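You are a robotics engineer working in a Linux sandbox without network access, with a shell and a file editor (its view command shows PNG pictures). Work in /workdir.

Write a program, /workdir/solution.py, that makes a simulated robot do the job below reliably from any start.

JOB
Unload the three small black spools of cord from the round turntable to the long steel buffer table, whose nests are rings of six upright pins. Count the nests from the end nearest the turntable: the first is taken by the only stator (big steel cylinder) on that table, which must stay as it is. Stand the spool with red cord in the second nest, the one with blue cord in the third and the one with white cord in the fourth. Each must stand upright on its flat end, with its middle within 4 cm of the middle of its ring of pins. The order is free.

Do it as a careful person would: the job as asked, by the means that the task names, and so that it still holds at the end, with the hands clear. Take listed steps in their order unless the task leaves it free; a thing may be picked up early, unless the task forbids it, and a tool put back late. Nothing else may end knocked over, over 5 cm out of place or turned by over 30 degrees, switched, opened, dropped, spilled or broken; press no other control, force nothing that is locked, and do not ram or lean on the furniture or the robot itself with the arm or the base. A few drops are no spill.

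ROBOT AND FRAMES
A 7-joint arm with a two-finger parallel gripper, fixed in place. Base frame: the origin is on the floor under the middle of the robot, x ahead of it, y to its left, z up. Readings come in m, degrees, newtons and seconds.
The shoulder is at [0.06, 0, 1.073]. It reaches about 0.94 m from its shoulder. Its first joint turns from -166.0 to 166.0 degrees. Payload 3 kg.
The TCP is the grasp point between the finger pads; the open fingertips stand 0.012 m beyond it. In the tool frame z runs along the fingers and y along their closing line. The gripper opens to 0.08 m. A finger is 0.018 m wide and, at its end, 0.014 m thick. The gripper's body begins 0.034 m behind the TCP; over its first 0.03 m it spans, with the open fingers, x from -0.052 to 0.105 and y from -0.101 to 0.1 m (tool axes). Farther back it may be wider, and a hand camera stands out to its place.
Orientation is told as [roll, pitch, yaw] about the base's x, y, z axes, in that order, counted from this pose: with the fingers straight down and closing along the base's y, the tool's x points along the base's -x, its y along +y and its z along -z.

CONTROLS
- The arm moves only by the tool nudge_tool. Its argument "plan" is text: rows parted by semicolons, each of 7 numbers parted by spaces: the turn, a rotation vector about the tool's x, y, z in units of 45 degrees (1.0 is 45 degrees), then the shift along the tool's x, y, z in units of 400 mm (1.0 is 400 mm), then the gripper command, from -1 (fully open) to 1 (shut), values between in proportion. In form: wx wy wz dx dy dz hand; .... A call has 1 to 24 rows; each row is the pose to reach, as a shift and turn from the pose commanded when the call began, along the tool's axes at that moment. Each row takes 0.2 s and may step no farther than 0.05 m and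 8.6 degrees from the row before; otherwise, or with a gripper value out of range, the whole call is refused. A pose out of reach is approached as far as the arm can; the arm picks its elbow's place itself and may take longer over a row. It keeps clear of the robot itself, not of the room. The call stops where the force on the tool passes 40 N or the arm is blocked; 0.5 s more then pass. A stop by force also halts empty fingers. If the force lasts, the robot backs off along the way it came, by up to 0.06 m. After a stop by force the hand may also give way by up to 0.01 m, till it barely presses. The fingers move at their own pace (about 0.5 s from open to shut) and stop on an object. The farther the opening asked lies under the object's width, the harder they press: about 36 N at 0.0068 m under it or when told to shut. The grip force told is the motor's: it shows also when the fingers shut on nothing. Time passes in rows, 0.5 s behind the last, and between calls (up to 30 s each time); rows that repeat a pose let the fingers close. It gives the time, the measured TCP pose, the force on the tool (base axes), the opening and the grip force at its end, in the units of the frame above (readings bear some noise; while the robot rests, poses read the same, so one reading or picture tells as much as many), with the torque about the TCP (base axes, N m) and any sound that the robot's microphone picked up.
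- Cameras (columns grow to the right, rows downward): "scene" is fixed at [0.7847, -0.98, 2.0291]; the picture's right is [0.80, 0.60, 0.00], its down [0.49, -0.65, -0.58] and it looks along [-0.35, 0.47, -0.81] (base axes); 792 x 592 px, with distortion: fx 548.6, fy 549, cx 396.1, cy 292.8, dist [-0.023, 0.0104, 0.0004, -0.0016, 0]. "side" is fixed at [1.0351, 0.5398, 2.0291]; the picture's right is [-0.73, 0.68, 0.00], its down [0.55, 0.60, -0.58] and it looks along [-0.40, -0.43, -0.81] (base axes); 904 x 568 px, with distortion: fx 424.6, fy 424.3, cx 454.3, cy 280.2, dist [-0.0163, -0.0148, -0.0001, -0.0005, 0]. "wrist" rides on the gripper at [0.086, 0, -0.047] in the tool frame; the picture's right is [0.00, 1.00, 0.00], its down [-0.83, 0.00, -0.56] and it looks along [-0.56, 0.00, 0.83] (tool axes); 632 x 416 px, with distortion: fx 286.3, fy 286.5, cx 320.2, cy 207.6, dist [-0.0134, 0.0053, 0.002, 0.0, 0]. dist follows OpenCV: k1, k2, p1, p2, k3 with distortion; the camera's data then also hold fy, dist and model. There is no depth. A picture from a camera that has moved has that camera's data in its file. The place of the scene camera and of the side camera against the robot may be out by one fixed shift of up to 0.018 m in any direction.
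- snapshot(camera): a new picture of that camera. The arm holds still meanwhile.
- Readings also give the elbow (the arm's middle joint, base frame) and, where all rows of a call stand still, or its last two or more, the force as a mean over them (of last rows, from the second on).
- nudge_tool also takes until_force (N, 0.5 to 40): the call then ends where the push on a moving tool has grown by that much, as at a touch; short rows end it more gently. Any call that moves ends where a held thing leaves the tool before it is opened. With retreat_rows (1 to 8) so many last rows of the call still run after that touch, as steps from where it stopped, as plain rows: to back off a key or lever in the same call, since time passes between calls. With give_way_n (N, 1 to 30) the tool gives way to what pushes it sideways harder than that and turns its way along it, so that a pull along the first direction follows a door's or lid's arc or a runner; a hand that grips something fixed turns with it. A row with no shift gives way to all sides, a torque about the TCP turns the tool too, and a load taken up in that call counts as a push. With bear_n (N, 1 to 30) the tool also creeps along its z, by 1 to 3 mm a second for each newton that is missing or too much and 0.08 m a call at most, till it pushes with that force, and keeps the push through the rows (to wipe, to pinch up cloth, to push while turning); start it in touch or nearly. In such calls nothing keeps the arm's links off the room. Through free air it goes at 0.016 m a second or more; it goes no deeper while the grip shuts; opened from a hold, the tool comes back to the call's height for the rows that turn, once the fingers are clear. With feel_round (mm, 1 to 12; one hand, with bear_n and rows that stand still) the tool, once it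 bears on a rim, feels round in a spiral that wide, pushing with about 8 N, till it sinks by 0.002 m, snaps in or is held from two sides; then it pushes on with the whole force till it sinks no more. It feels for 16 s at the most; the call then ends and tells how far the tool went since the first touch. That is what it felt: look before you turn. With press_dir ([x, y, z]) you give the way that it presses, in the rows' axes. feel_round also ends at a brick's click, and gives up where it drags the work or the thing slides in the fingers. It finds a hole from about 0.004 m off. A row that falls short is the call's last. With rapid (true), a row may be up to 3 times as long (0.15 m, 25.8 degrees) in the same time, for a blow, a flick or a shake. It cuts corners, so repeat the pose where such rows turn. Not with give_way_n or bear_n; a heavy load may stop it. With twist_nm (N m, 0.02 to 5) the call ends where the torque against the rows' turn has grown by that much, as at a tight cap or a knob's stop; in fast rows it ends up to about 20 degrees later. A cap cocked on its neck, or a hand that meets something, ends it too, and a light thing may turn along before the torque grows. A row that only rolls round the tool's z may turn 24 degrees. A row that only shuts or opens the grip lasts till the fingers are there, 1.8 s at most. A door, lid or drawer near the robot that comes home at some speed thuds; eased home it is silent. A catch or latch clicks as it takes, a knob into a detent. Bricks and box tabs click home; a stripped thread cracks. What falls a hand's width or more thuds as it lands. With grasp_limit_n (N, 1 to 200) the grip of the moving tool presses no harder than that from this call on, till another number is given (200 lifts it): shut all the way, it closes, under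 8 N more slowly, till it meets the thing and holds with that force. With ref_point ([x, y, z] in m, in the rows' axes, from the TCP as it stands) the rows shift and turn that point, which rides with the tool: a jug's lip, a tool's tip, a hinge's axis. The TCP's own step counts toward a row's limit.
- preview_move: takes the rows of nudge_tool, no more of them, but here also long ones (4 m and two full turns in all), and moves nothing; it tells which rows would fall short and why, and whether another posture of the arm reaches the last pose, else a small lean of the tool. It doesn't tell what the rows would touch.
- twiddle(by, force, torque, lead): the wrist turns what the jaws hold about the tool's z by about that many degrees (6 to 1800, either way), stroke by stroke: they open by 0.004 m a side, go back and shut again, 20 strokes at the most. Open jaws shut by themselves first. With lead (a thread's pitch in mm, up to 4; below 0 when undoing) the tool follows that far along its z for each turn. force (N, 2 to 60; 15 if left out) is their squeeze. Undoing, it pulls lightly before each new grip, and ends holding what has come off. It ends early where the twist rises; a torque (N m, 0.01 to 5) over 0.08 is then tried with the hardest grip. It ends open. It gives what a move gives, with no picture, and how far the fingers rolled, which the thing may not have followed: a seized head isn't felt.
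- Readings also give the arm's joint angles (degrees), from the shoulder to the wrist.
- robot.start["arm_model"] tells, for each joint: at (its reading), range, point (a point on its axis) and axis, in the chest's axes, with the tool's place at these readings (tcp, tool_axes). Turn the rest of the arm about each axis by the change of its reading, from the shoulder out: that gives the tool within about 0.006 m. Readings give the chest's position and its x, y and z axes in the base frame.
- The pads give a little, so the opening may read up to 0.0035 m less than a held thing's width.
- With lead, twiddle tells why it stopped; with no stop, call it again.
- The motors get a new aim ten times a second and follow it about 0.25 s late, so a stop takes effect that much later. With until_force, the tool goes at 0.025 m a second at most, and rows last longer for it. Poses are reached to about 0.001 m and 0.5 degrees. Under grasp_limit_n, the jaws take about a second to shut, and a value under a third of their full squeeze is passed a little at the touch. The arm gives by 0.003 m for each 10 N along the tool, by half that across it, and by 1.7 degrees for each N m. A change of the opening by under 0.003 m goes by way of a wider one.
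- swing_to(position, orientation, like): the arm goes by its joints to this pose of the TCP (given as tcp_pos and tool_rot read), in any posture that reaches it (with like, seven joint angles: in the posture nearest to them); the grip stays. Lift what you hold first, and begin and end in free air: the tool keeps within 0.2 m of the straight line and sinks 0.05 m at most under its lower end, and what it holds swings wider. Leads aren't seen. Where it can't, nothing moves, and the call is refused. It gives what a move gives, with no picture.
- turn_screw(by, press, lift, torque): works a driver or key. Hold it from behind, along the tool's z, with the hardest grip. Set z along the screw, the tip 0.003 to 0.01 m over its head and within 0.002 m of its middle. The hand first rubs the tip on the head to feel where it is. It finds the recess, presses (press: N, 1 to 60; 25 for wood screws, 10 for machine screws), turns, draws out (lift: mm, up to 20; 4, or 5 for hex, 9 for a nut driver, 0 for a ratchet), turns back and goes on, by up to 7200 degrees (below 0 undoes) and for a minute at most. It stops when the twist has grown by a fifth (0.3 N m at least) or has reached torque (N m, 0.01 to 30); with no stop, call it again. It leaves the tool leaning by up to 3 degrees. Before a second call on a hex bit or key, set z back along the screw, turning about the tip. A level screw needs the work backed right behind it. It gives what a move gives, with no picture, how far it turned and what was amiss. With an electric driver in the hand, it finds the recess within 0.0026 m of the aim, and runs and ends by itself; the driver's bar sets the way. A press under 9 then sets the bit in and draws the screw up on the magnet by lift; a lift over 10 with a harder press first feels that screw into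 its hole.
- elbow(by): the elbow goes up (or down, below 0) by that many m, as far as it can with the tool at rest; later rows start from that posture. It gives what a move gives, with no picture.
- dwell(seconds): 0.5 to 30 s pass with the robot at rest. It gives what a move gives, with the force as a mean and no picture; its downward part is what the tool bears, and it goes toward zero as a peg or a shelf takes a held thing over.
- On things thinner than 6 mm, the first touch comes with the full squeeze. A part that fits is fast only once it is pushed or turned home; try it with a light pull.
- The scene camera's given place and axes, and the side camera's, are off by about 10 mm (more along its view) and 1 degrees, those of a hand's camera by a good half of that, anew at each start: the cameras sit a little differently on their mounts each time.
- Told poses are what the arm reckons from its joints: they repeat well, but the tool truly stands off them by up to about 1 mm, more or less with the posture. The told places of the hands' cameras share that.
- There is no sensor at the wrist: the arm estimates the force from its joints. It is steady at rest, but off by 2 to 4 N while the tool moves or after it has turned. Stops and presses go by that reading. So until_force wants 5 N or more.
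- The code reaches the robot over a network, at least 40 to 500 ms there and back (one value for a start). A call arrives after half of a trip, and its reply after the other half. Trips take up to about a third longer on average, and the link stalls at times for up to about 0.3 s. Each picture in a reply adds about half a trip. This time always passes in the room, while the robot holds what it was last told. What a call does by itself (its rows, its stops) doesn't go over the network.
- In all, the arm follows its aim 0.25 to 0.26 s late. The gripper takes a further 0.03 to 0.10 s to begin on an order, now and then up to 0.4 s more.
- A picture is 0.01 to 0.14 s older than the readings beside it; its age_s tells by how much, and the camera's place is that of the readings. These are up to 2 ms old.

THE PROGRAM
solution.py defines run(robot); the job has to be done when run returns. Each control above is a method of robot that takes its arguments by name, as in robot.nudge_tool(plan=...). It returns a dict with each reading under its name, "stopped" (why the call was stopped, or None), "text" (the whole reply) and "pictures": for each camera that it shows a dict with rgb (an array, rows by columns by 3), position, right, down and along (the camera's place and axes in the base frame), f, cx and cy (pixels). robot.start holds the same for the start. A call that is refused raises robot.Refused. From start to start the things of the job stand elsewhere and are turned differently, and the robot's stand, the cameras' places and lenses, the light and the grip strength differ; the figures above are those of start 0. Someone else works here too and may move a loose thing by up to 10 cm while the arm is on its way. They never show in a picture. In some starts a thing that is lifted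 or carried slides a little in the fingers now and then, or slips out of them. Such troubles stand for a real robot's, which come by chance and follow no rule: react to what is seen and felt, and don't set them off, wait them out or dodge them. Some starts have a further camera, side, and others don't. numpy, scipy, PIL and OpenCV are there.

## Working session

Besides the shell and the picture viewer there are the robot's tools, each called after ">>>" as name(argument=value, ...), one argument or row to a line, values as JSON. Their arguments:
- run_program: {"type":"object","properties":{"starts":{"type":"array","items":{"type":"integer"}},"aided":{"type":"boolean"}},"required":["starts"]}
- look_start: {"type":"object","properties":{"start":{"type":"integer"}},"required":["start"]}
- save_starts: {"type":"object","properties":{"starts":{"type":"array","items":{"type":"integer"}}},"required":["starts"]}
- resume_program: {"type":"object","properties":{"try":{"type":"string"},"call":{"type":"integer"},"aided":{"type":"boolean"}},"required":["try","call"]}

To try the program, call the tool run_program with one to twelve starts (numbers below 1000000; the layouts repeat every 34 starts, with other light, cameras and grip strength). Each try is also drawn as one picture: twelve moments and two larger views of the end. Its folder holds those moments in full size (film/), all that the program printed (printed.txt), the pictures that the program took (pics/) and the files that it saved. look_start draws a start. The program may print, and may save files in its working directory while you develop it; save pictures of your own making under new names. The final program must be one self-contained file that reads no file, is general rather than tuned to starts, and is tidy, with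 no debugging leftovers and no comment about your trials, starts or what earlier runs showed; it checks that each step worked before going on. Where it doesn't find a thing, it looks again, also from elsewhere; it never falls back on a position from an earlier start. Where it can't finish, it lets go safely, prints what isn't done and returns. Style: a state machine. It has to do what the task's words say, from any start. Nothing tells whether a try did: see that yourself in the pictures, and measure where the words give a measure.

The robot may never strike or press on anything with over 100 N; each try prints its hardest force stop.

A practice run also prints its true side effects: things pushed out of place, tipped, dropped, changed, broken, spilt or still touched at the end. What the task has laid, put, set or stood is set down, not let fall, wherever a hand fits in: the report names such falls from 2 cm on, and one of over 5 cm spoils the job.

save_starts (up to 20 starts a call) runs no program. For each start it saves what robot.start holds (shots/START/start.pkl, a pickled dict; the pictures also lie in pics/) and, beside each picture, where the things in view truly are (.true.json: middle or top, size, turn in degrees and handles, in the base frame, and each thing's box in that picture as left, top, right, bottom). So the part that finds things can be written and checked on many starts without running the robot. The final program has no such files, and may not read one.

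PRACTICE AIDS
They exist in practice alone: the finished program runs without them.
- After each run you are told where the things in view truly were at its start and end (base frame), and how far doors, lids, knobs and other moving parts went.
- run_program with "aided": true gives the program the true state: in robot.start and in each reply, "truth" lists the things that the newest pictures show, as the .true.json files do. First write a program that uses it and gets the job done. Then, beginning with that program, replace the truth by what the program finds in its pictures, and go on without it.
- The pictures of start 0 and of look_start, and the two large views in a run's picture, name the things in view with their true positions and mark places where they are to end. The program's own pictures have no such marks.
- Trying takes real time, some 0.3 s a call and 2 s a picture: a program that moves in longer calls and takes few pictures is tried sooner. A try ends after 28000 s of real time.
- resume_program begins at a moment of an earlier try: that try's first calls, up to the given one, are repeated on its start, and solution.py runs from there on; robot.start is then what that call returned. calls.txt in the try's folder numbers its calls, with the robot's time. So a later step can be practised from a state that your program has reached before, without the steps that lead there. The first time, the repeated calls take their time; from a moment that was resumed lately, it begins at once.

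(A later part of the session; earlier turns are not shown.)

```bash
cd /workdir && cat src/a_head.py src/b_vision.py
```

```text
"""Unload three spools of cord from the turntable into the nests of the buffer table.

The hand camera surveys the cell, a small planner picks for each spool a lean of the hand that
is in reach and clear of the stators and pins, and a state machine (class Job) does the work.
Lengths are in metres and angles in degrees, in the base frame unless said otherwise.
"""
from collections import namedtuple
from itertools import combinations

import cv2
import numpy as np
from scipy import ndimage, optimize, signal
from scipy.spatial.transform import Rotation

NEST_OF = {"red": 2, "blue": 3, "white": 4}

# Dimensions of the equipment.
SPOOL_RADIUS, SPOOL_HEIGHT, FLANGE, CORD_RADIUS = 0.035, 0.078, 0.006, 0.029
TURNTABLE_Z, TURNTABLE_RADIUS, COLUMN_RADIUS = 0.80, 0.514, 0.045
STATION_CIRCLE, STATION_PLATE = 0.295, 0.014  # the three stator stations of the turntable
STATOR_RADIUS, STATOR_CORE, STATOR_WINDING, STATOR_HEIGHT = 0.103, 0.168, 0.21, 0.304
TABLE_Z, NEST_PITCH, PIN_HEIGHT = 1.00, 0.305, 0.062
# The upright posts round a nest's middle: along the table towards its first nest, and to the left.
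PINS = np.array([[0.099, 0.059], [0.001, 0.119], [-0.076, 0.094], [-0.118, 0.032],
                 [-0.091, -0.078], [0.017, -0.117], [0.104, -0.047]])

UP = np.array([0.0, 0.0, 1.0])
SHOULDER = np.array([0.06, 0.0])
OPEN, SHUT = -1, 1
TRAVEL_Z = TABLE_Z + STATOR_HEIGHT + SPOOL_HEIGHT + 0.04
TRAVEL_REACH = 0.46


def heading(angle):
    """Level unit vector(s) at this angle from the x axis."""
    angle = np.radians(angle)
    return np.stack([np.cos(angle), np.sin(angle)], -1)


def angle_of(vector):
    return np.degrees(np.arctan2(vector[1], vector[0]))


def at_height(xy, z):
    xy = np.asarray(xy, float)[..., :2]
    return np.concatenate([xy, np.full(xy.shape[:-1] + (1,), z)], -1)


def length(vector):
    return np.linalg.norm(vector, axis=-1)


# ---------------------------------------------------------------- the hand camera

# The camera's place, and its right, down and along as rows, in the tool frame.
Mount = namedtuple("Mount", "position axes")
NOMINAL_MOUNT = Mount(np.array([0.0857, 0.0, -0.0472]),
                      np.array([[0.0, 1.0, 0.0], [-0.827, 0.0, -0.5622], [-0.5622, 0.0, 0.827]]))
# Where an open finger's black pad borders on its grey body: two lines, in the tool frame.
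PAD_BORDER = np.array([[[0.0088, 0.0497, 0.0108], [0.0088, 0.0497, -0.0043]],
                       [[0.0088, 0.0484, -0.0047], [-0.0088, 0.0486, -0.0044]]])


def tool_axes(readings):
    return Rotation.from_euler("xyz", readings["tool_rot"], degrees=True).as_matrix() @ np.diag([-1.0, 1.0, -1.0])


class View:
    """A picture of the hand camera with the tool pose that it was taken from."""

    def __init__(self, picture, readings, mount=NOMINAL_MOUNT):
        self.rgb = np.ascontiguousarray(picture["rgb"], np.uint8)
        self.grey = cv2.cvtColor(self.rgb, cv2.COLOR_RGB2GRAY)
        self.shade = np.log(cv2.GaussianBlur(self.rgb.max(2).astype(np.float32), (0, 0), 0.8) + 12)
        self.lens = np.array([[picture["f"], 0, picture["cx"]],
                              [0, picture.get("fy", picture["f"]), picture["cy"]], [0, 0, 1.0]])
        self.distortion = np.array(picture.get("dist", [0.0] * 5), float)
        self.tcp, self.tool = np.array(readings["tcp_pos"]), tool_axes(readings)
        self.mount = mount

    @property
    def position(self):
        return self.tcp + self.tool @ self.mount.position

    @property
    def axes(self):
        return self.mount.axes @ self.tool.T

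    def pixels(self, local):
        """Pixels of points given in the camera's own axes; far outside for those out of its field."""
        depth = np.maximum(local[..., 2], 1e-3)
        x, y = local[..., 0] / depth, local[..., 1] / depth
        k1, k2, p1, p2, k3 = self.distortion
        r2 = x * x + y * y
        radial = 1 + r2 * (k1 + r2 * (k2 + r2 * k3))
        bent = np.stack([x * radial + 2 * p1 * x * y + p2 * (r2 + 2 * x * x),
                         y * radial + 2 * p2 * x * y + p1 * (r2 + 2 * y * y)], -1)
        return np.where(r2[..., None] < 3, bent * self.lens.diagonal()[:2] + self.lens[:2, 2], -1e3)

    def unhidden(self):
        """Mask of the pixels that the open fingers leave free."""
        mask = np.full(self.grey.shape, 255, np.uint8)
        for side in (-1, 1):
            corners = [(x, side * y, z) for x in (-0.011, 0.011)
                       for y, z in ((0.038, 0.014), (0.057, 0.014), (0.038, -0.006), (0.068, -0.018), (0.052, -0.022))]
            outline = self.pixels((corners - self.mount.position) @ self.mount.axes.T)
            cv2.fillConvexPoly(mask, cv2.convexHull(outline[outline[:, 1] > 0].astype(np.int32)), 0)
        return mask

    def masked(self, image):
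        return np.where(self.unhidden(), image, np.nan)

    def project(self, points):
        return self.pixels((points - self.position) @ self.axes.T)

    def sample(self, points, image=None):
        """The picture's shade (or this image of it) at points in space; NaN where they aren't seen."""
        return look_up(self.masked(self.shade if image is None else image), self.project(points))

    def features(self):
        """Unit rays (camera axes) and descriptors of the picture's distinct spots."""
        spots, descriptors = cv2.SIFT_create(1200, contrastThreshold=0.012).detectAndCompute(self.grey, self.unhidden())
        flat = cv2.undistortPoints(np.array([[spot.pt] for spot in spots]), self.lens, self.distortion)
        rays = at_height(flat[:, 0], 1.0)
        return rays / length(rays)[:, None], descriptors


def look_up(image, pixels):
    return ndimage.map_coordinates(image, [pixels[..., 1], pixels[..., 0]], order=1, cval=np.nan)


def camera_place(views, axes):
    """The camera's place on the hand that explains where the finger pads show in these views."""
    shade = np.median([view.shade for view in views], 0)
    shares = np.linspace(0.08, 0.92, 8)[:, None, None]
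    border = (PAD_BORDER[:, 0] * shares + PAD_BORDER[:, 1] * (1 - shares)).reshape(-1, 3)
    border = np.vstack([border, border * [1, -1, 1]])
    outward = np.sign(border) * [0, 1, 0]

    def contrast(places, width):
        body, pad = (look_up(shade, views[0].pixels((border + side * width * outward - places[..., None, :]) @ axes.T))
                     for side in (1, -1))
        return np.tanh(np.nan_to_num(body - pad)).mean(-1)

    steps = np.arange(-0.018, 0.0181, 0.0015)
    places = NOMINAL_MOUNT.position + np.stack(np.meshgrid(steps, steps, steps), -1).reshape(-1, 3)
    place = places[contrast(places, 0.0015).argmax()]
    for width in (0.0008, 0.0003):
        place = climb(lambda trial: contrast(trial, width), place, [0.001] * 3)
    return place


def calibrate(views):
    """Find how the camera sits on the hand, from the fingers and from spots seen in several views."""
    features = [view.features() for view in views]
    matches = [(i, j, features[i][0][best.queryIdx], features[j][0][best.trainIdx])
               for i, j in combinations(range(len(views)), 2)
               for best, second in cv2.BFMatcher().knnMatch(features[i][1], features[j][1], k=2)
               if best.distance < 0.75 * second.distance]
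    first, other, first_rays, other_rays = map(np.array, zip(*matches))
    tools, tcps = np.array([view.tool for view in views]), np.array([view.tcp for view in views])
    places = tcps + tools @ camera_place(views, NOMINAL_MOUNT.axes)

    def turned(turn):
        return Rotation.from_rotvec(turn, degrees=True).apply(NOMINAL_MOUNT.axes)

    def ray_gaps(turn):
        a, b = (np.einsum("nij,nj->ni", tools[index], rays @ turned(turn))
                for index, rays in ((first, first_rays), (other, other_rays)))
        across_a, across_b = (np.cross(places[other] - places[first], rays) for rays in (a, b))
        return views[0].lens[0, 0] * (across_a * b).sum(1) / (np.hypot(length(across_a), length(across_b)) + 1e-6)

    turn = np.zeros(3)
    likely = abs(ray_gaps(turn)) < 12
    for scale in (2.0, 0.6):
        turn = optimize.least_squares(lambda trial: np.r_[ray_gaps(trial)[likely], np.tile(0.2 * trial, 25)],
                                      turn, loss="cauchy", f_scale=scale).x
    return Mount(camera_place(views, turned(turn)), turned(turn))


def climb(score, guess, steps):
    """The nearby maximum of a function of a few numbers."""
    simplex = np.vstack([np.zeros(len(steps)), np.eye(len(steps))])
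    found = optimize.minimize(lambda x: -score(guess + x * steps), simplex[0], method="Nelder-Mead",
                              options={"initial_simplex": simplex, "xatol": 0.02})
    return guess + found.x * steps


# ---------------------------------------------------------------- finding things

class Grid:
    """A square of level points round a middle, for maps seen from above."""

    def __init__(self, middle, half_width, cell):
        steps = np.arange(-half_width, half_width, cell)
        self.xy = np.stack(np.meshgrid(middle[0] + steps, middle[1] + steps), -1)
        self.cell = cell

    def read(self, values, xy):
        return np.nan_to_num(look_up(values, (xy - self.xy[0, 0]) / self.cell))

    def peaks(self, values, apart, count):
        """The places and values of the highest local maxima."""
        rows, columns = np.nonzero((values == ndimage.maximum_filter(values, int(apart / self.cell))) & (values > 0.01))
        order = np.argsort(-values[rows, columns])[:count]
        return [(self.xy[rows[k], columns[k]], values[rows[k], columns[k]]) for k in order]

    def circles(self, view, z, radius):
        """For each point, which share of a level circle round it shows as an edge in the view."""
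        down, right = np.gradient(view.sample(at_height(self.xy, z)))
        slope = np.nan_to_num(right + 1j * down)
        edges = slope ** 2 / (abs(slope) ** 2 + 0.02 ** 2)
        steps = np.arange(-int(radius / self.cell) - 3, int(radius / self.cell) + 4)
        offset = steps + 1j * steps[:, None]
        ring = np.exp(-0.5 * (abs(offset) - radius / self.cell) ** 2)
        return signal.fftconvolve(edges, ring * np.exp(-2j * np.angle(offset)) / ring.sum(), "same").real


Turntable = namedtuple("Turntable", "middle stators quality")
Table = namedtuple("Table", "first_nest direction stator quality")
Spool = namedtuple("Spool", "xy floor colour quality")


def stator_map(views, grid, floor):
    """How much each point looks like the axis of a stator, by the rims of its core and winding."""
    rims = ((STATOR_CORE, STATOR_RADIUS), (STATOR_WINDING - 0.012, 0.098), (STATOR_CORE, 0.07), (0.035, STATOR_RADIUS))
    return np.mean([sum(grid.circles(view, floor + z, radius) for view in views) for z, radius in rims], 0)


def find_turntable(views):
    """The turntable's middle, by its rim, and the three stators round it."""
    grid = Grid(SHOULDER, 1.9, 0.008)
    middle, quality = grid.peaks(sum(grid.circles(view, TURNTABLE_Z, TURNTABLE_RADIUS) for view in views), 0.2, 1)[0]
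    grid = Grid(middle, 0.56, 0.003)
    rim = sum(grid.circles(view, TURNTABLE_Z, TURNTABLE_RADIUS) for view in views)
    middle = grid.peaks(rim * (length(grid.xy - middle) < 0.03), 0.1, 1)[0][0]
    stations = middle + STATION_CIRCLE * heading(np.arange(0, 120, 0.5)[:, None] + [0, 120, 240])
    scores = grid.read(stator_map(views, grid, TURNTABLE_Z + STATION_PLATE), stations).sum(1)
    return Turntable(middle, stations[scores.argmax()], quality)


def pin_map(view, grid):
    """How much each point looks like the foot of a pin: a dark base and shaft, a bright collar between."""
    darkness = cv2.morphologyEx(view.shade, cv2.MORPH_BLACKHAT, cv2.getStructuringElement(cv2.MORPH_ELLIPSE, (15, 15)))
    glint = cv2.morphologyEx(view.shade, cv2.MORPH_TOPHAT, cv2.getStructuringElement(cv2.MORPH_ELLIPSE, (5, 5)))
    parts = ((0.004, darkness), (0.02, cv2.dilate(glint, np.ones((5, 5)))), (0.044, darkness))
    signs = [np.tanh(np.nan_to_num(view.sample(at_height(grid.xy, TABLE_Z + z), image)) / 0.15) for z, image in parts]
    found = np.cbrt(np.prod(signs, 0))
    return ndimage.gaussian_filter(found, 0.004 / grid.cell) - ndimage.gaussian_filter(found, 0.02 / grid.cell)


def nest_middle(first_nest, direction, number):
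    return first_nest - (number - 1) * NEST_PITCH * heading(direction)


def pins_of(first_nest, direction, numbers):
    ring = PINS @ heading([direction, direction + 90])
    return np.concatenate([nest_middle(first_nest, direction, number)[..., None, :] + ring for number in numbers], -2)


def find_table(views, turntable):
    """The stator on the buffer table and the row of rings of pins that leads on from it, away from the turntable."""
    grid = Grid(SHOULDER, 1.2, 0.004)
    pins = sum(pin_map(view, grid) for view in views)
    stators = stator_map(views, grid, TABLE_Z) * (length(grid.xy - turntable.middle) > TURNTABLE_RADIUS)

    def fit(first_nest, direction):
        return grid.read(pins, pins_of(first_nest, direction, NEST_OF.values())).mean(-1)

    tables = []
    for stator, _ in grid.peaks(stators, 0.2, 2):
        nests = Grid(stator, NEST_PITCH / 2, 0.006).xy.reshape(-1, 2)
        directions = angle_of(turntable.middle - stator) + np.arange(-90, 90, 0.75)
        scores = np.array([fit(nests, direction) for direction in directions])
        i, j = np.unravel_index(scores.argmax(), scores.shape)
        best = climb(lambda x: fit(x[:2], x[2]), np.r_[nests[j], directions[i]], [0.003, 0.003, 0.3])
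        tables.append(Table(best[:2], best[2], stator, fit(best[:2], best[2])))
    return next(table for table in tables if table.quality > 0.8 * max(table.quality for table in tables))


def spool_edges(view, xy, floor):
    """The black borders of a standing spool that face the view: its top flange and the foot of its cord.

    Gives points on them, the borders' directions, and for each point a way from black to bright.
    """
    outward = at_height(heading(np.arange(0, 360, 6)), 0.0)
    to_camera = view.position - at_height(xy, floor + SPOOL_HEIGHT)
    top = at_height(xy, floor + SPOOL_HEIGHT - 0.001) + (SPOOL_RADIUS - 0.0002) * outward
    top[outward @ to_camera > SPOOL_RADIUS, 2] -= FLANGE - 0.001
    front = outward[outward @ to_camera > SPOOL_RADIUS + 0.2 * to_camera[2]]
    foot = at_height(xy, floor + FLANGE) + CORD_RADIUS * front
    to_bright = np.vstack([outward, -front])
    return np.vstack([top, foot]), np.cross(UP, to_bright), to_bright


def fit_spool(view, xy, floor):
    """Fit a standing spool to the picture near xy. Its quality is the share of its borders that show."""
    offsets = np.arange(-20, 21) / 20
    scale = view.lens[0, 0] / length(view.position - at_height(xy, floor + SPOOL_HEIGHT))
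    for span in np.array([0.005, 0.0025, 0.001]) * scale + 2:
        points, along, to_bright = spool_edges(view, xy, floor)
        pixels = view.project(points)
        normals = (view.project(points + 1e-4 * along) - pixels) @ [[0, 1], [-1, 0]]
        normals /= length(normals)[:, None] + 1e-9
        rates = np.stack([((view.project(points + 1e-4 * way) - pixels) * normals).sum(1) / 1e-4
                          for way in (*np.eye(3)[:2], to_bright)], 1)
        normals, rates = normals * np.sign(rates[:, 2:]), rates[:, :2] * np.sign(rates[:, 2:])
        shades = look_up(view.masked(view.shade), pixels[:, None] + normals[:, None] * span * offsets[:, None])
        seen = np.isfinite(shades).all(1)
        if seen.sum() < 16:
            return Spool(xy, floor, None, 0.0)
        slopes = ndimage.gaussian_filter1d(shades[seen], max(10 / span, 1), order=1) * 20 / span
        slopes = np.maximum(slopes, -0.4 * slopes)
        edge, clear = span * offsets[slopes.argmax(1)], np.minimum(slopes.max(1) / 0.03, 1)
        slack = 0.6 + 0.0006 * scale
        shift = optimize.least_squares(lambda x: np.r_[clear * (rates[seen] @ x - edge), 100 * x], np.zeros(2),
                                       loss="cauchy", f_scale=slack / 2, x_scale=0.001).x
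        xy = xy + shift
    return Spool(xy, floor, None, (clear * (abs(rates[seen] @ shift - edge) < slack)).mean())


def top_shade(view, spool):
    """The shade of a spool's top if that is plain and dark, else None."""
    disc = spool.xy + heading(np.arange(0, 360, 12))[:, None] * [[0.008], [0.016], [0.025]]
    top = view.sample(at_height(disc, spool.floor + SPOOL_HEIGHT))
    top = top[np.isfinite(top)]
    if len(top) > 30 and top.std() < 0.15 and np.median(top) < np.percentile(view.shade, 70):
        return np.median(top)
    return None


def cord_colour(view, xy, floor, black):
    """The colour of the cord on a standing spool whose top has this shade; None if it can't be told."""
    away = view.position - at_height(xy, floor + SPOOL_HEIGHT)
    if length(away[:2]) - SPOOL_RADIUS < 0.25 * away[2]:
        return None
    side = xy + CORD_RADIUS * heading(angle_of(away) + np.linspace(-35, 35, 9))
    points = np.concatenate([at_height(side, floor + z) for z in np.linspace(0.015, 0.042, 8)])
    colours = np.stack([view.sample(points, view.rgb[..., k]) for k in range(3)], -1)
    colours = colours[np.isfinite(colours[:, 0])]
    if len(colours) < 20:
        return None
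    cast = np.median(view.rgb.reshape(-1, 3), 0) + 1
    red, green, blue = np.log(colours * cast.mean() / cast + 12).T
    shares = {"red": red - np.maximum(green, blue) > 0.35, "blue": (blue - red > 0.45) & (blue - green > 0.2),
              "white": (abs(red - blue) < 0.25) & (green - black > 0.4)}
    return next((name for name, share in shares.items() if share.mean() > 0.6), None)


def find_spools(view, middle, radius, floor):
    """The spools that the view shows standing on this floor within a radius of the middle, best first."""
    grid = Grid(middle, radius + 0.05, 0.002)
    rims = grid.circles(view, floor + SPOOL_HEIGHT - FLANGE / 2, SPOOL_RADIUS + 0.001)
    seeds = [middle] + [xy for xy, share in grid.peaks(rims * (length(grid.xy - middle) < radius), 0.03, 16) if share > 0.08]
    fits = [fit_spool(view, fit_spool(view, xy, floor).xy, floor) for xy in seeds]
    spools = []
    for spool in sorted(fits, key=lambda fit: -fit.quality):
        black = top_shade(view, spool) if spool.quality > MINQ else None
        if black is not None and all(length(spool.xy - other.xy) > 1.6 * SPOOL_RADIUS for other in spools):
            spools.append(spool._replace(colour=cord_colour(view, spool.xy, floor, black)))
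    return spools
MINQ=0.6
```

```bash
cd /workdir && cat src/c_motion.py src/x_aided.py; cat tspool.py; cat geo.py; ls runs
```

```text
# ---------------------------------------------------------------- poses and planning

class Pose(namedtuple("Pose", "position yaw lean")):
    """A tool pose with a level closing line.

    yaw is the way the hand camera faces; a positive lean swings the fingers that way.
    """

    @classmethod
    def polar(cls, bearing, reach, z, twist=0.0, lean=0.0):
        return cls(at_height(SHOULDER + reach * heading(bearing), z), bearing + twist, lean)

    def as_polar(self):
        out = self.position[:2] - SHOULDER
        bearing = angle_of(out)
        twist = (self.yaw - bearing + 135) % 360 - 135  # the range of the last joint
        return np.array([bearing, length(out), self.position[2], twist, self.lean])

    @property
    def axes(self):
        (cy, sy), (cl, sl) = heading(self.yaw), heading(self.lean)
        return np.array([[-cy * cl, -sy, cy * sl], [-sy * cl, cy, sy * sl], [-sl, 0.0, -cl]])

    def raised(self, height):
        return self._replace(position=self.position + height * UP)

    def backed(self, distance):
        return self._replace(position=self.position - distance * self.axes[:, 2])

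    def drawn_in(self, z=TRAVEL_Z):
        """The same hand attitude, near the robot and high up."""
        bearing, reach, _, twist, lean = self.as_polar()
        return Pose.polar(bearing, min(reach, TRAVEL_REACH), z, twist, lean)

    def towards(self, other, share):
        """A pose on the way to another: straight when near, else round the shoulder."""
        pose = Pose.polar(*(self.as_polar() * (1 - share) + other.as_polar() * share))
        if length(other.position - self.position) < 0.2:
            pose = pose._replace(position=self.position * (1 - share) + other.position * share)
        return pose


class Planner:
    """Judges tool poses by the arm's reach and by its room among upright cylinders."""

    # Balls (x, y, z, radius; tool frame) that cover fingers, body, camera and wrist.
    HAND = np.array([(0, y, 0.002, 0.011) for y in (-0.046, 0.046)]
                    + [(0, y, -0.02, 0.014) for y in (-0.054, 0.054)]
                    + [(0, y, z, 0.03) for y in (-0.075, -0.04, 0, 0.04, 0.075) for z in (-0.06, -0.085)]
                    + [(0, y, -0.05, 0.02) for y in (-0.085, 0.085)]
                    + [(0, 0, z, 0.052) for z in (-0.13, -0.18, -0.24)]
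                    + [(0, 0.085, -0.12, 0.02), (0, -0.06, -0.125, 0.035), (-0.033, 0, -0.06, 0.025),
                       (0.093, 0, -0.058, 0.028), (0.06, 0, -0.085, 0.018)])
    AMPLE_ROOM, AMPLE_REACH, AMPLE_ANGLE = 0.045, 0.025, 15.0

    def __init__(self, start):
        model = start["arm_model"]
        chest, turn = np.array(start["chest position"]), np.array(start["chest axes"])
        self.rest = np.radians(model["at"])
        self.limits = np.radians(model["range"])
        self.points = chest + np.array(model["point"]) @ turn
        self.directions = np.array(model["axis"]) @ turn
        self.tcp = chest + np.array(model["tcp"]) @ turn
        self.tool = Rotation.from_matrix((np.array(model["tool_axes"]) @ turn).T)
        self.span = length(self.points[3] - self.points[1]) + length(self.points[5] - self.points[3])

    def forward(self, joints):
        """Joint points, joint axes, TCP and tool rotation for rows of joint angles (radians)."""
        turn, shift = Rotation.identity(len(joints)), np.zeros((len(joints), 3))
        points, axes = [], []
        for point, axis, change in zip(self.points, self.directions, (joints - self.rest).T):
            points.append(turn.apply(point) + shift)
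            axes.append(turn.apply(axis))
            turn = turn * Rotation.from_rotvec(np.outer(change, axis))
            shift = points[-1] - turn.apply(point)
        return np.stack(points, 1), np.stack(axes, 1), turn.apply(self.tcp) + shift, turn * self.tool

    def postures(self, poses):
        """Elbow-up joint angles for the poses, and by how much each pose is missed."""
        goal = np.array([pose.position for pose in poses])
        goal_turn = Rotation.from_matrix([pose.axes for pose in poses])
        polar = np.array([pose.as_polar() for pose in poses])
        joints = np.tile(np.radians([0.0, 15, 0, 100, 0, 65, 0]), (len(poses), 1))
        joints[:, 0], joints[:, 6] = np.radians(polar[:, 0]), -np.radians(polar[:, 3])
        for _ in range(25):
            points, axes, tcp, turn = self.forward(joints)
            error = np.hstack([goal - tcp, 0.3 * (goal_turn * turn.inv()).as_rotvec()])
            rates = np.concatenate([np.cross(axes, tcp[:, None] - points), 0.3 * axes], 2)
            rates[:, 2] = 0
            normal = rates @ rates.transpose(0, 2, 1) + 2e-4 * np.eye(7)
            joints += np.clip(np.linalg.solve(normal, rates @ error[..., None])[..., 0], -0.3, 0.3)
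        return joints, length(error)

    def margins(self, poses, obstacles):
        """For each pose: room to the obstacles (x, y, radius, top), spare reach, spare joint angle."""
        joints, missed = self.postures(poses)
        points, axes, _, _ = self.forward(joints)
        elbow, wrist = points[:, 3], points[:, 5]
        arm = [wrist + side * 0.07 * axes[:, 5] for side in (-1, 0, 1)]
        arm += [wrist + share * (elbow - wrist) for share in (0.25, 0.5, 0.75, 1.0)]
        hand = np.array([pose.position + self.HAND[:, :3] @ pose.axes.T for pose in poses])
        balls = np.concatenate([hand, np.stack(arm, 1)], 1)[:, :, None]
        radii = np.r_[self.HAND[:, 3], [0.06] * 3, [0.1] * 4][:, None]
        obstacles = np.array(obstacles)
        beside = np.maximum(length(balls[..., :2] - obstacles[:, :2]) - obstacles[:, 2], 0)
        above = np.maximum(balls[..., 2] - obstacles[:, 3], 0)
        room = (np.hypot(beside, above) - radii).min((1, 2))
        reach = np.where(missed < 0.001, self.span - length(wrist - points[:, 1]), -missed)
        angle = np.minimum(joints - self.limits[:, 0], self.limits[:, 1] - joints).min(1)
        return room, reach, np.degrees(angle)

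    def costs(self, paths, obstacles):
        """How tight each of these equally long lists of poses is; infinite where it can't be done."""
        margins = self.margins([pose for path in paths for pose in path], obstacles)
        room, reach, angle = (margin.reshape(len(paths), -1).min(1) for margin in margins)
        cost = (4 * np.maximum(1 - room / self.AMPLE_ROOM, 0) ** 2
                + 3 * np.maximum(1 - reach / self.AMPLE_REACH, 0) ** 2
                + np.maximum(1 - angle / self.AMPLE_ANGLE, 0) ** 2)
        return np.where((room > 0) & (reach > 0) & (angle > 2), cost, np.inf)


def grip_pose(xy, floor, twist, lean):
    """The pose that grips the upper end of a standing spool, as deep as the gripper's body lets it."""
    cos, sin = heading(abs(lean))
    yaw, short = angle_of(xy - SHOULDER) + twist, 0.004 * sin
    depth = min(0.024, (0.0305 - (SPOOL_RADIUS - short) * sin) / cos)
    return Pose(at_height(xy - np.sign(lean) * short * heading(yaw), floor + SPOOL_HEIGHT - depth), yaw, lean)


def way_in(grip):
    """The poses from the travel height down to a gripping pose."""
    over = grip.backed(0.11).raised(0.04)
    return [over.drawn_in(), over, grip]


def plan_transfer(planner, source, target, obstacles):
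    """Gripping poses of equal lean at two places (xy, floor), or None if there are none."""
    best, best_cost = None, np.inf
    facing_out, facing_in = np.arange(-90, 91, 15), np.arange(100, 201, 10)
    options = [(lean, facing_out, 0) for lean in (0, 10, 20)]
    options += [(-lean, facing_in, 180) for lean in (10, 20, 30, 35, 40, 45)]
    for lean, twists, straight in options:
        cost, grips = (lean / 45) ** 2 + straight / 900, []
        for xy, floor in (source, target):
            if cost >= best_cost:
                break
            ways = [way_in(grip_pose(xy, floor, twist, lean)) for twist in twists]
            paths = [[high.towards(over, share) for share in (0, 0.4, 0.6, 0.8)]
                     + [over, over.towards(grip, 0.5), grip.raised(0.025), grip] for high, over, grip in ways]
            costs = planner.costs(paths, obstacles) + 0.4 * ((twists - straight) / 90) ** 2
            cost += costs.min()
            grips.append(ways[costs.argmin()][-1])
        if cost < best_cost:
            best, best_cost = grips, cost
    return best


# ---------------------------------------------------------------- moving

class Arm:
    """Turns poses into rows for nudge_tool and keeps the latest readings."""

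    def __init__(self, robot, planner):
        self.robot, self.planner = robot, planner
        self.readings = robot.start
        self.hand = OPEN

    @property
    def pose(self):
        _, pitch, yaw = self.readings["tool_rot"]
        return Pose(np.array(self.readings["tcp_pos"]), yaw, -pitch)

    @property
    def gap(self):
        return self.readings["finger_gap"]

    def follow(self, poses, **options):
        """One call with a row for each pose. Returns why it was stopped, or None."""
        turn = Rotation.from_euler("xyz", self.readings["tool_rot"], degrees=True)
        axes = turn.as_matrix() @ np.diag([-1.0, 1.0, -1.0])
        rows = []
        for pose in poses:
            twist = Rotation.from_matrix(axes.T @ pose.axes).as_rotvec(degrees=True) / 45
            shift = (pose.position - self.pose.position) @ axes / 0.4
            rows.append(" ".join(f"{value:.5f}" for value in (*twist, *shift, self.hand)))
        self.readings = self.robot.nudge_tool(plan="; ".join(rows), **options)
        return self.readings["stopped"]

    def move(self, goal, step=0.04):
        """Go to a pose with a soft start and end. Returns why it was stopped, or None."""
        start = self.pose
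        probes = [start.towards(goal, share) for share in np.linspace(0, 1, 11)]
        count = 10 * max(max(length(b.position - a.position) / step, np.hypot(b.yaw - a.yaw, b.lean - a.lean) / 7)
                         for a, b in zip(probes, probes[1:]))
        shares = np.cumsum([0.4] + [1.0] * int(count + 0.2) + [0.4])
        poses = [start.towards(goal, share) for share in shares / shares[-1]]
        for first in range(0, len(poses), 24):
            stopped = self.follow(poses[first:first + 24])
            if stopped:
                return stopped
        return None

    def swing(self, goal):
        """Go round the shoulder through free air, elbow up. Returns why it was stopped, or None."""
        start = self.pose
        legs = 1 + int(abs(goal.as_polar()[0] - start.as_polar()[0]) / 85)
        for leg in range(1, legs + 1):
            pose = start.towards(goal, leg / legs)
            like = np.degrees(self.planner.postures([pose])[0][0])
            try:
                self.readings = self.robot.swing_to(
                    position=pose.position.tolist(), like=like.tolist(),
                    orientation=[0.0, float(-pose.lean), float((pose.yaw + 180) % 360 - 180)])
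                stopped = self.readings["stopped"]
            except self.robot.Refused as e:
                print("REFUSED", e)
                stopped = self.move(pose)
            if stopped:
                return stopped
        return None

    def set_hand(self, command):
        self.hand = command
        self.readings = self.robot.nudge_tool(plan="; ".join([f"0 0 0 0 0 0 {command}"] * 4))

    def lower_to_touch(self, depth):
        """Sink slowly by at most this depth. Returns whether something was touched."""
        start = self.pose
        return bool(self.follow([start.raised(-depth * k / 24) for k in range(1, 25)], until_force=6))


import pickle,builtins
def print(*a):
    with open('log.txt','a') as f: builtins.print(*a,file=f)
SURVEY = [(-95, .42, 1.42, 25, -10), (-65, .36, 1.42, 0, 0), (-40, .46, 1.42, -25, -15), (-25, .36, 1.46, 15, 0),
          (20, .36, 1.46, -35, 0), (40, .42, 1.42, 25, 0), (80, .42, 1.42, -25, 0)]
def run(robot):
    pl=Planner(robot.start); arm=Arm(robot,pl); log=[]
    T=robot.start['truth']
    o=np.array([x for x in T if 'second' in x['name']][0]['top'][:2]); eu,ev=heading(45),heading(135)
    room=lambda u,v:o+u*eu+v*ev
    st=np.array([x for x in T if 'stator' in x['name']][0]['centre'][:2])
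    nests={k:room(-.305*(k-2),0) for k in (1,2,3,4,5)}
    fixed=[(*st,.115,1.304),(*room(.9,.723),.045,1.6),(*room(.9,.723),.51,.8)]
    for c in (room(.75,.465),room(.75,.98)): fixed+=[(*c,.13,.96),(*c,.11,1.11)]
    for n in nests.values(): fixed+=[(*(n+a*eu+b*ev),.01,1.062) for a,b in PINS]
    def spools(r): return [x for x in r['truth'] if 'spool' in x['name']]
    def snap(tag):
        r=robot.snapshot(camera='wrist'); log.append((tag,r['truth'],arm.readings['text'])); pickle.dump(log,open('log.pkl','wb')); return r
    def say(tag,i=None):
        r=arm.readings; s=spools(r)
        print(tag,r['time_s'],r['stopped'],r['tcp_pos'],r['tool_rot'],'F',r['ft_force'],'gap',r['finger_gap'],r['grasp_force'],r['joint angles'],[l for l in r['text'].split('\n') if 'sound' in l or 'heard' in l],[(x['centre'],x['tilt']) for x in s if length(np.array(x['centre'])-r['tcp_pos'])<.1])
    arm.move(arm.pose.raised(TRAVEL_Z-arm.pose.position[2]))
    for v in SURVEY: arm.swing(Pose.polar(*v)); snap('survey'); say('survey')
    tc=room(.9,.723); b=angle_of(tc-SHOULDER)
    for d in (-22,22):
        arm.move(Pose(at_height(tc-.5*heading(b+d),1.22),b+d*.8,0)); r=snap('spools')
    pos=[np.array(x['centre'][:2]) for x in spools(r)]
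    print(pos)
    for i,col in enumerate(NEST_OF):
        for attempt in range(3):
            obs=fixed+[(*p,.035,(.878 if j>i else 1.078)) for j,p in enumerate(pos) if j!=i]
            plan=plan_transfer(pl,(pos[i],.8),(nests[NEST_OF[col]],1.0),obs)
            print(col,'plan',[np.round(p.as_polar(),3).tolist() for p in plan],np.round(pl.margins(plan,obs),3).tolist())
            g,t=plan; high,over,_=way_in(g)
            arm.swing(high); say('high0'); arm.move(over); r=snap('over '+col); say('over')
            arm.move(over.towards(g,.5)); r=snap('hover '+col); say('hover')
            new=[np.array(x['centre'][:2]) for x in spools(r)]
            if len(new)==3:
                moved=[length(a-b) for a,b in zip(new,pos)]; pos=new
                if max(moved)>.003: print('MOVED',moved)
                if moved[i]>.003: arm.move(over); continue
            break
        arm.move(g,.015); say('at')
        arm.set_hand(SHUT); say('shut'); snap('shut '+col)
        arm.move(g.raised(.025),.015); say('up')
        arm.move(over); say('over'); 
        arm.move(high); say('high')
        high,over,_=way_in(t)
        arm.swing(high); say('high2'); arm.move(over); say('over2'); snap('held '+col)
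        if arm.gap<.03:
            print('LOST',spools(snap('lost'))); arm.set_hand(OPEN); arm.move(high); continue
        arm.move(t.raised(.025),.02); say('pre')
        print(arm.lower_to_touch(.04)); say('touch')
        arm.set_hand(OPEN); say('open')
        arm.move(over,.02); say('out'); r=snap('placed '+col); arm.move(high)
        pos[i]=nests[NEST_OF[col]]
        if len(spools(r))==3: pos[i]=np.array(spools(r)[i]['centre'][:2])
import lib,geo,glob,time,sys,pickle,collections
from lib import *
lib.MINQ=0.25
E=collections.defaultdict(list); cols=['red','blue','white']; FP=[]
for d in sorted(glob.glob(sys.argv[1])):
    L=geo.rdrun(d); s,T,o=geo.layout(d); m=Mount(*pickle.load(open(d+'/mount.pkl','rb')))
    tc=geo.tobase([.897,.728,0],o)[:2]
    for n,(tag,p,tr,r) in enumerate(L):
        kind=tag.split()[0]; v=View(p,r,m)
        sp=[np.array(x['centre']) for x in tr if 'spool' in x['name']]
        if kind in('held','lost') or (kind=='survey' and n<5) or len(sp)<3 or (d.endswith('005_start11') and n>17): continue
        if kind in('survey','spools'): F=find_spools(v,tc,.5,.8); want=range(3)
        elif kind=='shut':
            i=cols.index(tag.split()[1]); want=[i]; F=[fit_spool(v,fit_spool(v,sp[i][:2]+.003,.8).xy,.8)]
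        else:
            i=cols.index(tag.split()[1]); want=[i]; F=find_spools(v,sp[i][:2]+.003,.14,1. if kind=='placed' else .8)
        for f in F:
            if min(length(f.xy-c[:2]) for c in sp)>.02: FP.append((round(f.quality,2),f.colour,kind,p['file']))
        for i in want:
            c=[f for f in F if length(f.xy-sp[i][:2])<.02]
            if not c or c[0].quality<.6 or c[0].colour not in(cols[i],None): print('BAD',p['file'],tag,cols[i],r['tool_rot'][1],[(f.colour,round(f.quality,2)) for f in c])
            if c:
                e=c[0].xy-sp[i][:2]; y=r['tool_rot'][2]; E[kind].append((e@heading(y)*1000,e@heading(y+90)*1000,c[0].quality,c[0].colour==cols[i]))
np.set_printoptions(precision=2)
for k,e in E.items():
    e=np.array(e,float); print(k,len(e),'mean',e.mean(0),'sd',e.std(0)[:2],'max',abs(e).max(0)[:2],'minq %.2f'%e[:,2].min())
FP.sort(key=lambda x:-x[0]); print(len(FP),*[f for f in FP if f[1]][:5],*[f for f in FP if not f[1] and f[2] not in('survey','spools')][:3],*[f for f in FP if not f[1]][:2],sep='\n')
import numpy as np, cv2, pickle, json
np.set_printoptions(precision=4,suppress=True,linewidth=200)
def K(p): return np.array([[p['f'],0,p['cx']],[0,p.get('fy',p['f']),p['cy']],[0,0,1.]])
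def Rc(p): return np.array([p['right'],p['down'],p['along']],float)
def proj(p,X):
    c=(np.asarray(X,float)-p['position'])@Rc(p).T
    x,y=c[...,0]/c[...,2],c[...,1]/c[...,2]; k1,k2,p1,p2,k3=p['dist']; r2=x*x+y*y
    d=1+k1*r2+k2*r2*r2
    xd=x*d+2*p1*x*y+p2*(r2+2*x*x); yd=y*d+p1*(r2+2*y*y)+2*p2*x*y
    return np.stack([p['f']*xd+p['cx'],p['fy']*yd+p['cy']],-1)
def ray(p,uv):
    n=cv2.undistortPoints(np.asarray(uv,float).reshape(-1,1,2),K(p),np.array(p['dist'],float)).reshape(-1,2)
    d=np.c_[n,np.ones(len(n))]@Rc(p); return d/np.linalg.norm(d,axis=1,keepdims=True)
def tri(obs):
    A=np.zeros((3,3));b=np.zeros(3)
    for p,uv in obs:
        d=ray(p,uv)[0];M=np.eye(3)-np.outer(d,d);A+=M;b+=M@np.array(p['position'])
    return np.linalg.solve(A,b)
def load(i):
    s=pickle.load(open(f'shots/{i}/start.pkl','rb'))
    t=json.load(open(f'shots/{i}/pics/000_scene.true.json'))['things']
    o=np.array([x for x in t if 'second' in x['name']][0]['top']);o[2]=0
    return s,t,o
c=np.sqrt(.5); RR=np.array([[c,-c,0],[c,c,0],[0,0,1]])
def toroom(X,o): return (np.asarray(X)-o)@RR
def tobase(U,o): return np.asarray(U)@RR.T+o
def ortho(p,o,z,u0,u1,v0,v1,res=0.002):
    u,v=np.meshgrid(np.arange(u0,u1,res),np.arange(v1,v0,-res))
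    uv=proj(p,tobase(np.stack([u,v,np.full_like(u,z)],-1),o)).astype(np.float32)
    return cv2.remap(np.ascontiguousarray(p['rgb'][...,::-1]),uv[...,0],uv[...,1],cv2.INTER_CUBIC)
from scipy.spatial.transform import Rotation as Rot
R0=np.diag([-1.,1,-1])
def pose(r): return np.array(r['tcp_pos']),Rot.from_euler('xyz',r['tool_rot'],degrees=True).as_matrix()@R0
def corr(p,m):
    q=dict(p); R=Rc(p); q['position']=p['position']+m[:3]@R; R=Rot.from_rotvec(m[3:]).as_matrix().T@R
    q['right'],q['down'],q['along']=R; return q
def grid(im,u0,v1,res):
    for a in np.arange(-1.5,2,.1):
        x=int(round((a-u0)/res)); y=int(round((v1-a)/res))
        cv2.putText(im,'%.1f'%a,(x+2,12),0,.4,(0,255,255),1); cv2.putText(im,'%.1f'%a,(2,y-2),0,.4,(0,255,255),1)
        for b in np.arange(-1,2,.1): cv2.drawMarker(im,(x,int(round((v1-b)/res))),(0,255,0),0,5)
    return im
import glob,os
def rdpic(f):
    p=json.load(open(f[:-4]+'.json')); p={k:(np.array(v,float) if isinstance(v,list) else v) for k,v in p.items()}; p['rgb']=cv2.imread(f)[...,::-1].copy(); p['file']=f; return p
def rdrun(d):
    """aided run -> list of (tag, picture, truth, readings)"""
    L=pickle.load(open(d+'/log.pkl','rb')); F=sorted(glob.glob(d+'/pics/*_wrist.png'))[1:]; assert len(F)==len(L)
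    def rd(t): return {l.split(': ')[0]:json.loads(l.split(': ')[1]) for l in t.split('\n') if l.startswith(('tcp_pos','tool_rot'))}
    return [(l[0],rdpic(f),l[1],rd(l[2])) for l,f in zip(L,F)]
def layout(d): return load(int(d.split('start')[1].split('_')[0])%34)
003_start1
004_start0
004_start1
004_start13
004_start2
004_start4
004_start8
005_start10
005_start11
005_start12
005_start14
005_start15
005_start16
005_start17
005_start3
005_start5
005_start6
005_start7
005_start9
```

```bash
cd /workdir && cat lib.py | head -5; cat src/a_head.py src/b_vision.py src/c_motion.py > lib.py; nproc; time python tspool.py 'runs/00[45]*' 2>&1 | tail -70
```

```text
"""Unload three spools of cord from the turntable into the nests of the buffer table.

The hand camera surveys the cell, a small planner picks for each spool a lean of the hand that
is in reach and clear of the stators and pins, and a state machine (class Job) does the work.
Lengths are in metres and angles in degrees, in the base frame unless said otherwise.
2
BAD runs/004_start0/pics/061_wrist.png shut blue blue 20.1 [(None, np.float64(0.47))]
BAD runs/004_start1/pics/098_wrist.png shut white white 19.8 [(None, np.float64(0.55))]
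BAD runs/004_start13/pics/033_wrist.png shut red red -20.0 [(None, np.float64(0.56))]
BAD runs/004_start2/pics/022_wrist.png spools red 0.1 [('red', np.float64(0.58))]
BAD runs/004_start2/pics/031_wrist.png hover red red -20.0 [('red', np.float64(0.43))]
BAD runs/004_start2/pics/035_wrist.png shut red red -20.2 [(None, np.float64(0.58))]
BAD runs/004_start2/pics/059_wrist.png hover blue blue 0.0 []
BAD runs/004_start8/pics/020_wrist.png survey white -0.5 [('white', np.float64(0.52))]
BAD runs/004_start8/pics/035_wrist.png shut red red 20.0 [(None, np.float64(0.51))]
BAD runs/004_start8/pics/062_wrist.png shut blue blue 20.0 [(None, np.float64(0.56))]
BAD runs/005_start10/pics/028_wrist.png hover red red 0.0 [('red', np.float64(0.57))]
BAD runs/005_start10/pics/056_wrist.png hover blue blue 9.8 [('blue', np.float64(0.53))]
BAD runs/005_start11/pics/059_wrist.png hover blue blue 0.1 [('blue', np.float64(0.56))]
BAD runs/005_start12/pics/070_wrist.png shut blue blue 0.2 [(None, np.float64(0.48))]
BAD runs/005_start12/pics/099_wrist.png shut white white 20.2 [(None, np.float64(0.48))]
BAD runs/005_start14/pics/019_wrist.png survey white -0.1 [('white', np.float64(0.4))]
BAD runs/005_start14/pics/037_wrist.png hover red red -0.1 [('red', np.float64(0.58))]
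BAD runs/005_start14/pics/049_wrist.png shut red red -20.0 [(None, np.float64(0.58))]
BAD runs/005_start15/pics/034_wrist.png shut red red 19.8 [(None, np.float64(0.54))]
BAD runs/005_start16/pics/064_wrist.png shut blue blue -0.1 [(None, np.float64(0.46))]
BAD runs/005_start17/pics/057_wrist.png hover blue blue 0.2 []
BAD runs/005_start3/pics/034_wrist.png shut red red -0.1 [(None, np.float64(0.54))]
BAD runs/005_start3/pics/060_wrist.png hover blue blue 0.1 [('blue', np.float64(0.58))]
BAD runs/005_start5/pics/021_wrist.png spools red 0.0 [('red', np.float64(0.59))]
BAD runs/005_start5/pics/061_wrist.png shut blue blue 20.1 [(None, np.float64(0.54))]
BAD runs/005_start9/pics/089_wrist.png shut white white 20.1 [(None, np.float64(0.48))]
survey 108 mean [-2.39 -2.16  0.77  1.  ] sd [1.77 2.27] max [7.76 9.93] minq 0.40
spools 108 mean [-2.24 -1.18  0.75  0.95] sd [1.41 1.72] max [7.87 6.52] minq 0.58
over 61 mean [-1.29 -0.26  0.81  0.57] sd [0.74 0.81] max [3.19 2.26] minq 0.60
hover 59 mean [-1.2  -0.08  0.77  0.59] sd [2.11 1.55] max [12.1   8.26] minq 0.43
shut 53 mean [-0.33  0.01  0.72  0.  ] sd [1.8  0.86] max [3.78 2.04] minq 0.46
placed 52 mean [-1.35 -0.28  0.84  0.52] sd [0.71 0.72] max [3.79 2.33] minq 0.65
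841
(np.float64(0.7), 'blue', 'hover', 'runs/005_start17/pics/057_wrist.png')
(np.float64(0.67), 'blue', 'hover', 'runs/004_start2/pics/059_wrist.png')
(np.float64(0.61), 'white', 'spools', 'runs/005_start14/pics/024_wrist.png')
(np.float64(0.5), 'white', 'over', 'runs/005_start5/pics/028_wrist.png')
(np.float64(0.49), 'white', 'survey', 'runs/004_start1/pics/019_wrist.png')
(np.float64(0.51), None, 'hover', 'runs/004_start8/pics/032_wrist.png')
(np.float64(0.5), None, 'hover', 'runs/004_start2/pics/031_wrist.png')
(np.float64(0.49), None, 'hover', 'runs/004_start2/pics/066_wrist.png')
(np.float64(0.6), None, 'spools', 'runs/004_start13/pics/021_wrist.png')
(np.float64(0.6), None, 'spools', 'runs/005_start10/pics/020_wrist.png')
real	2m30.310s
user	2m28.815s
sys	0m1.409s
```

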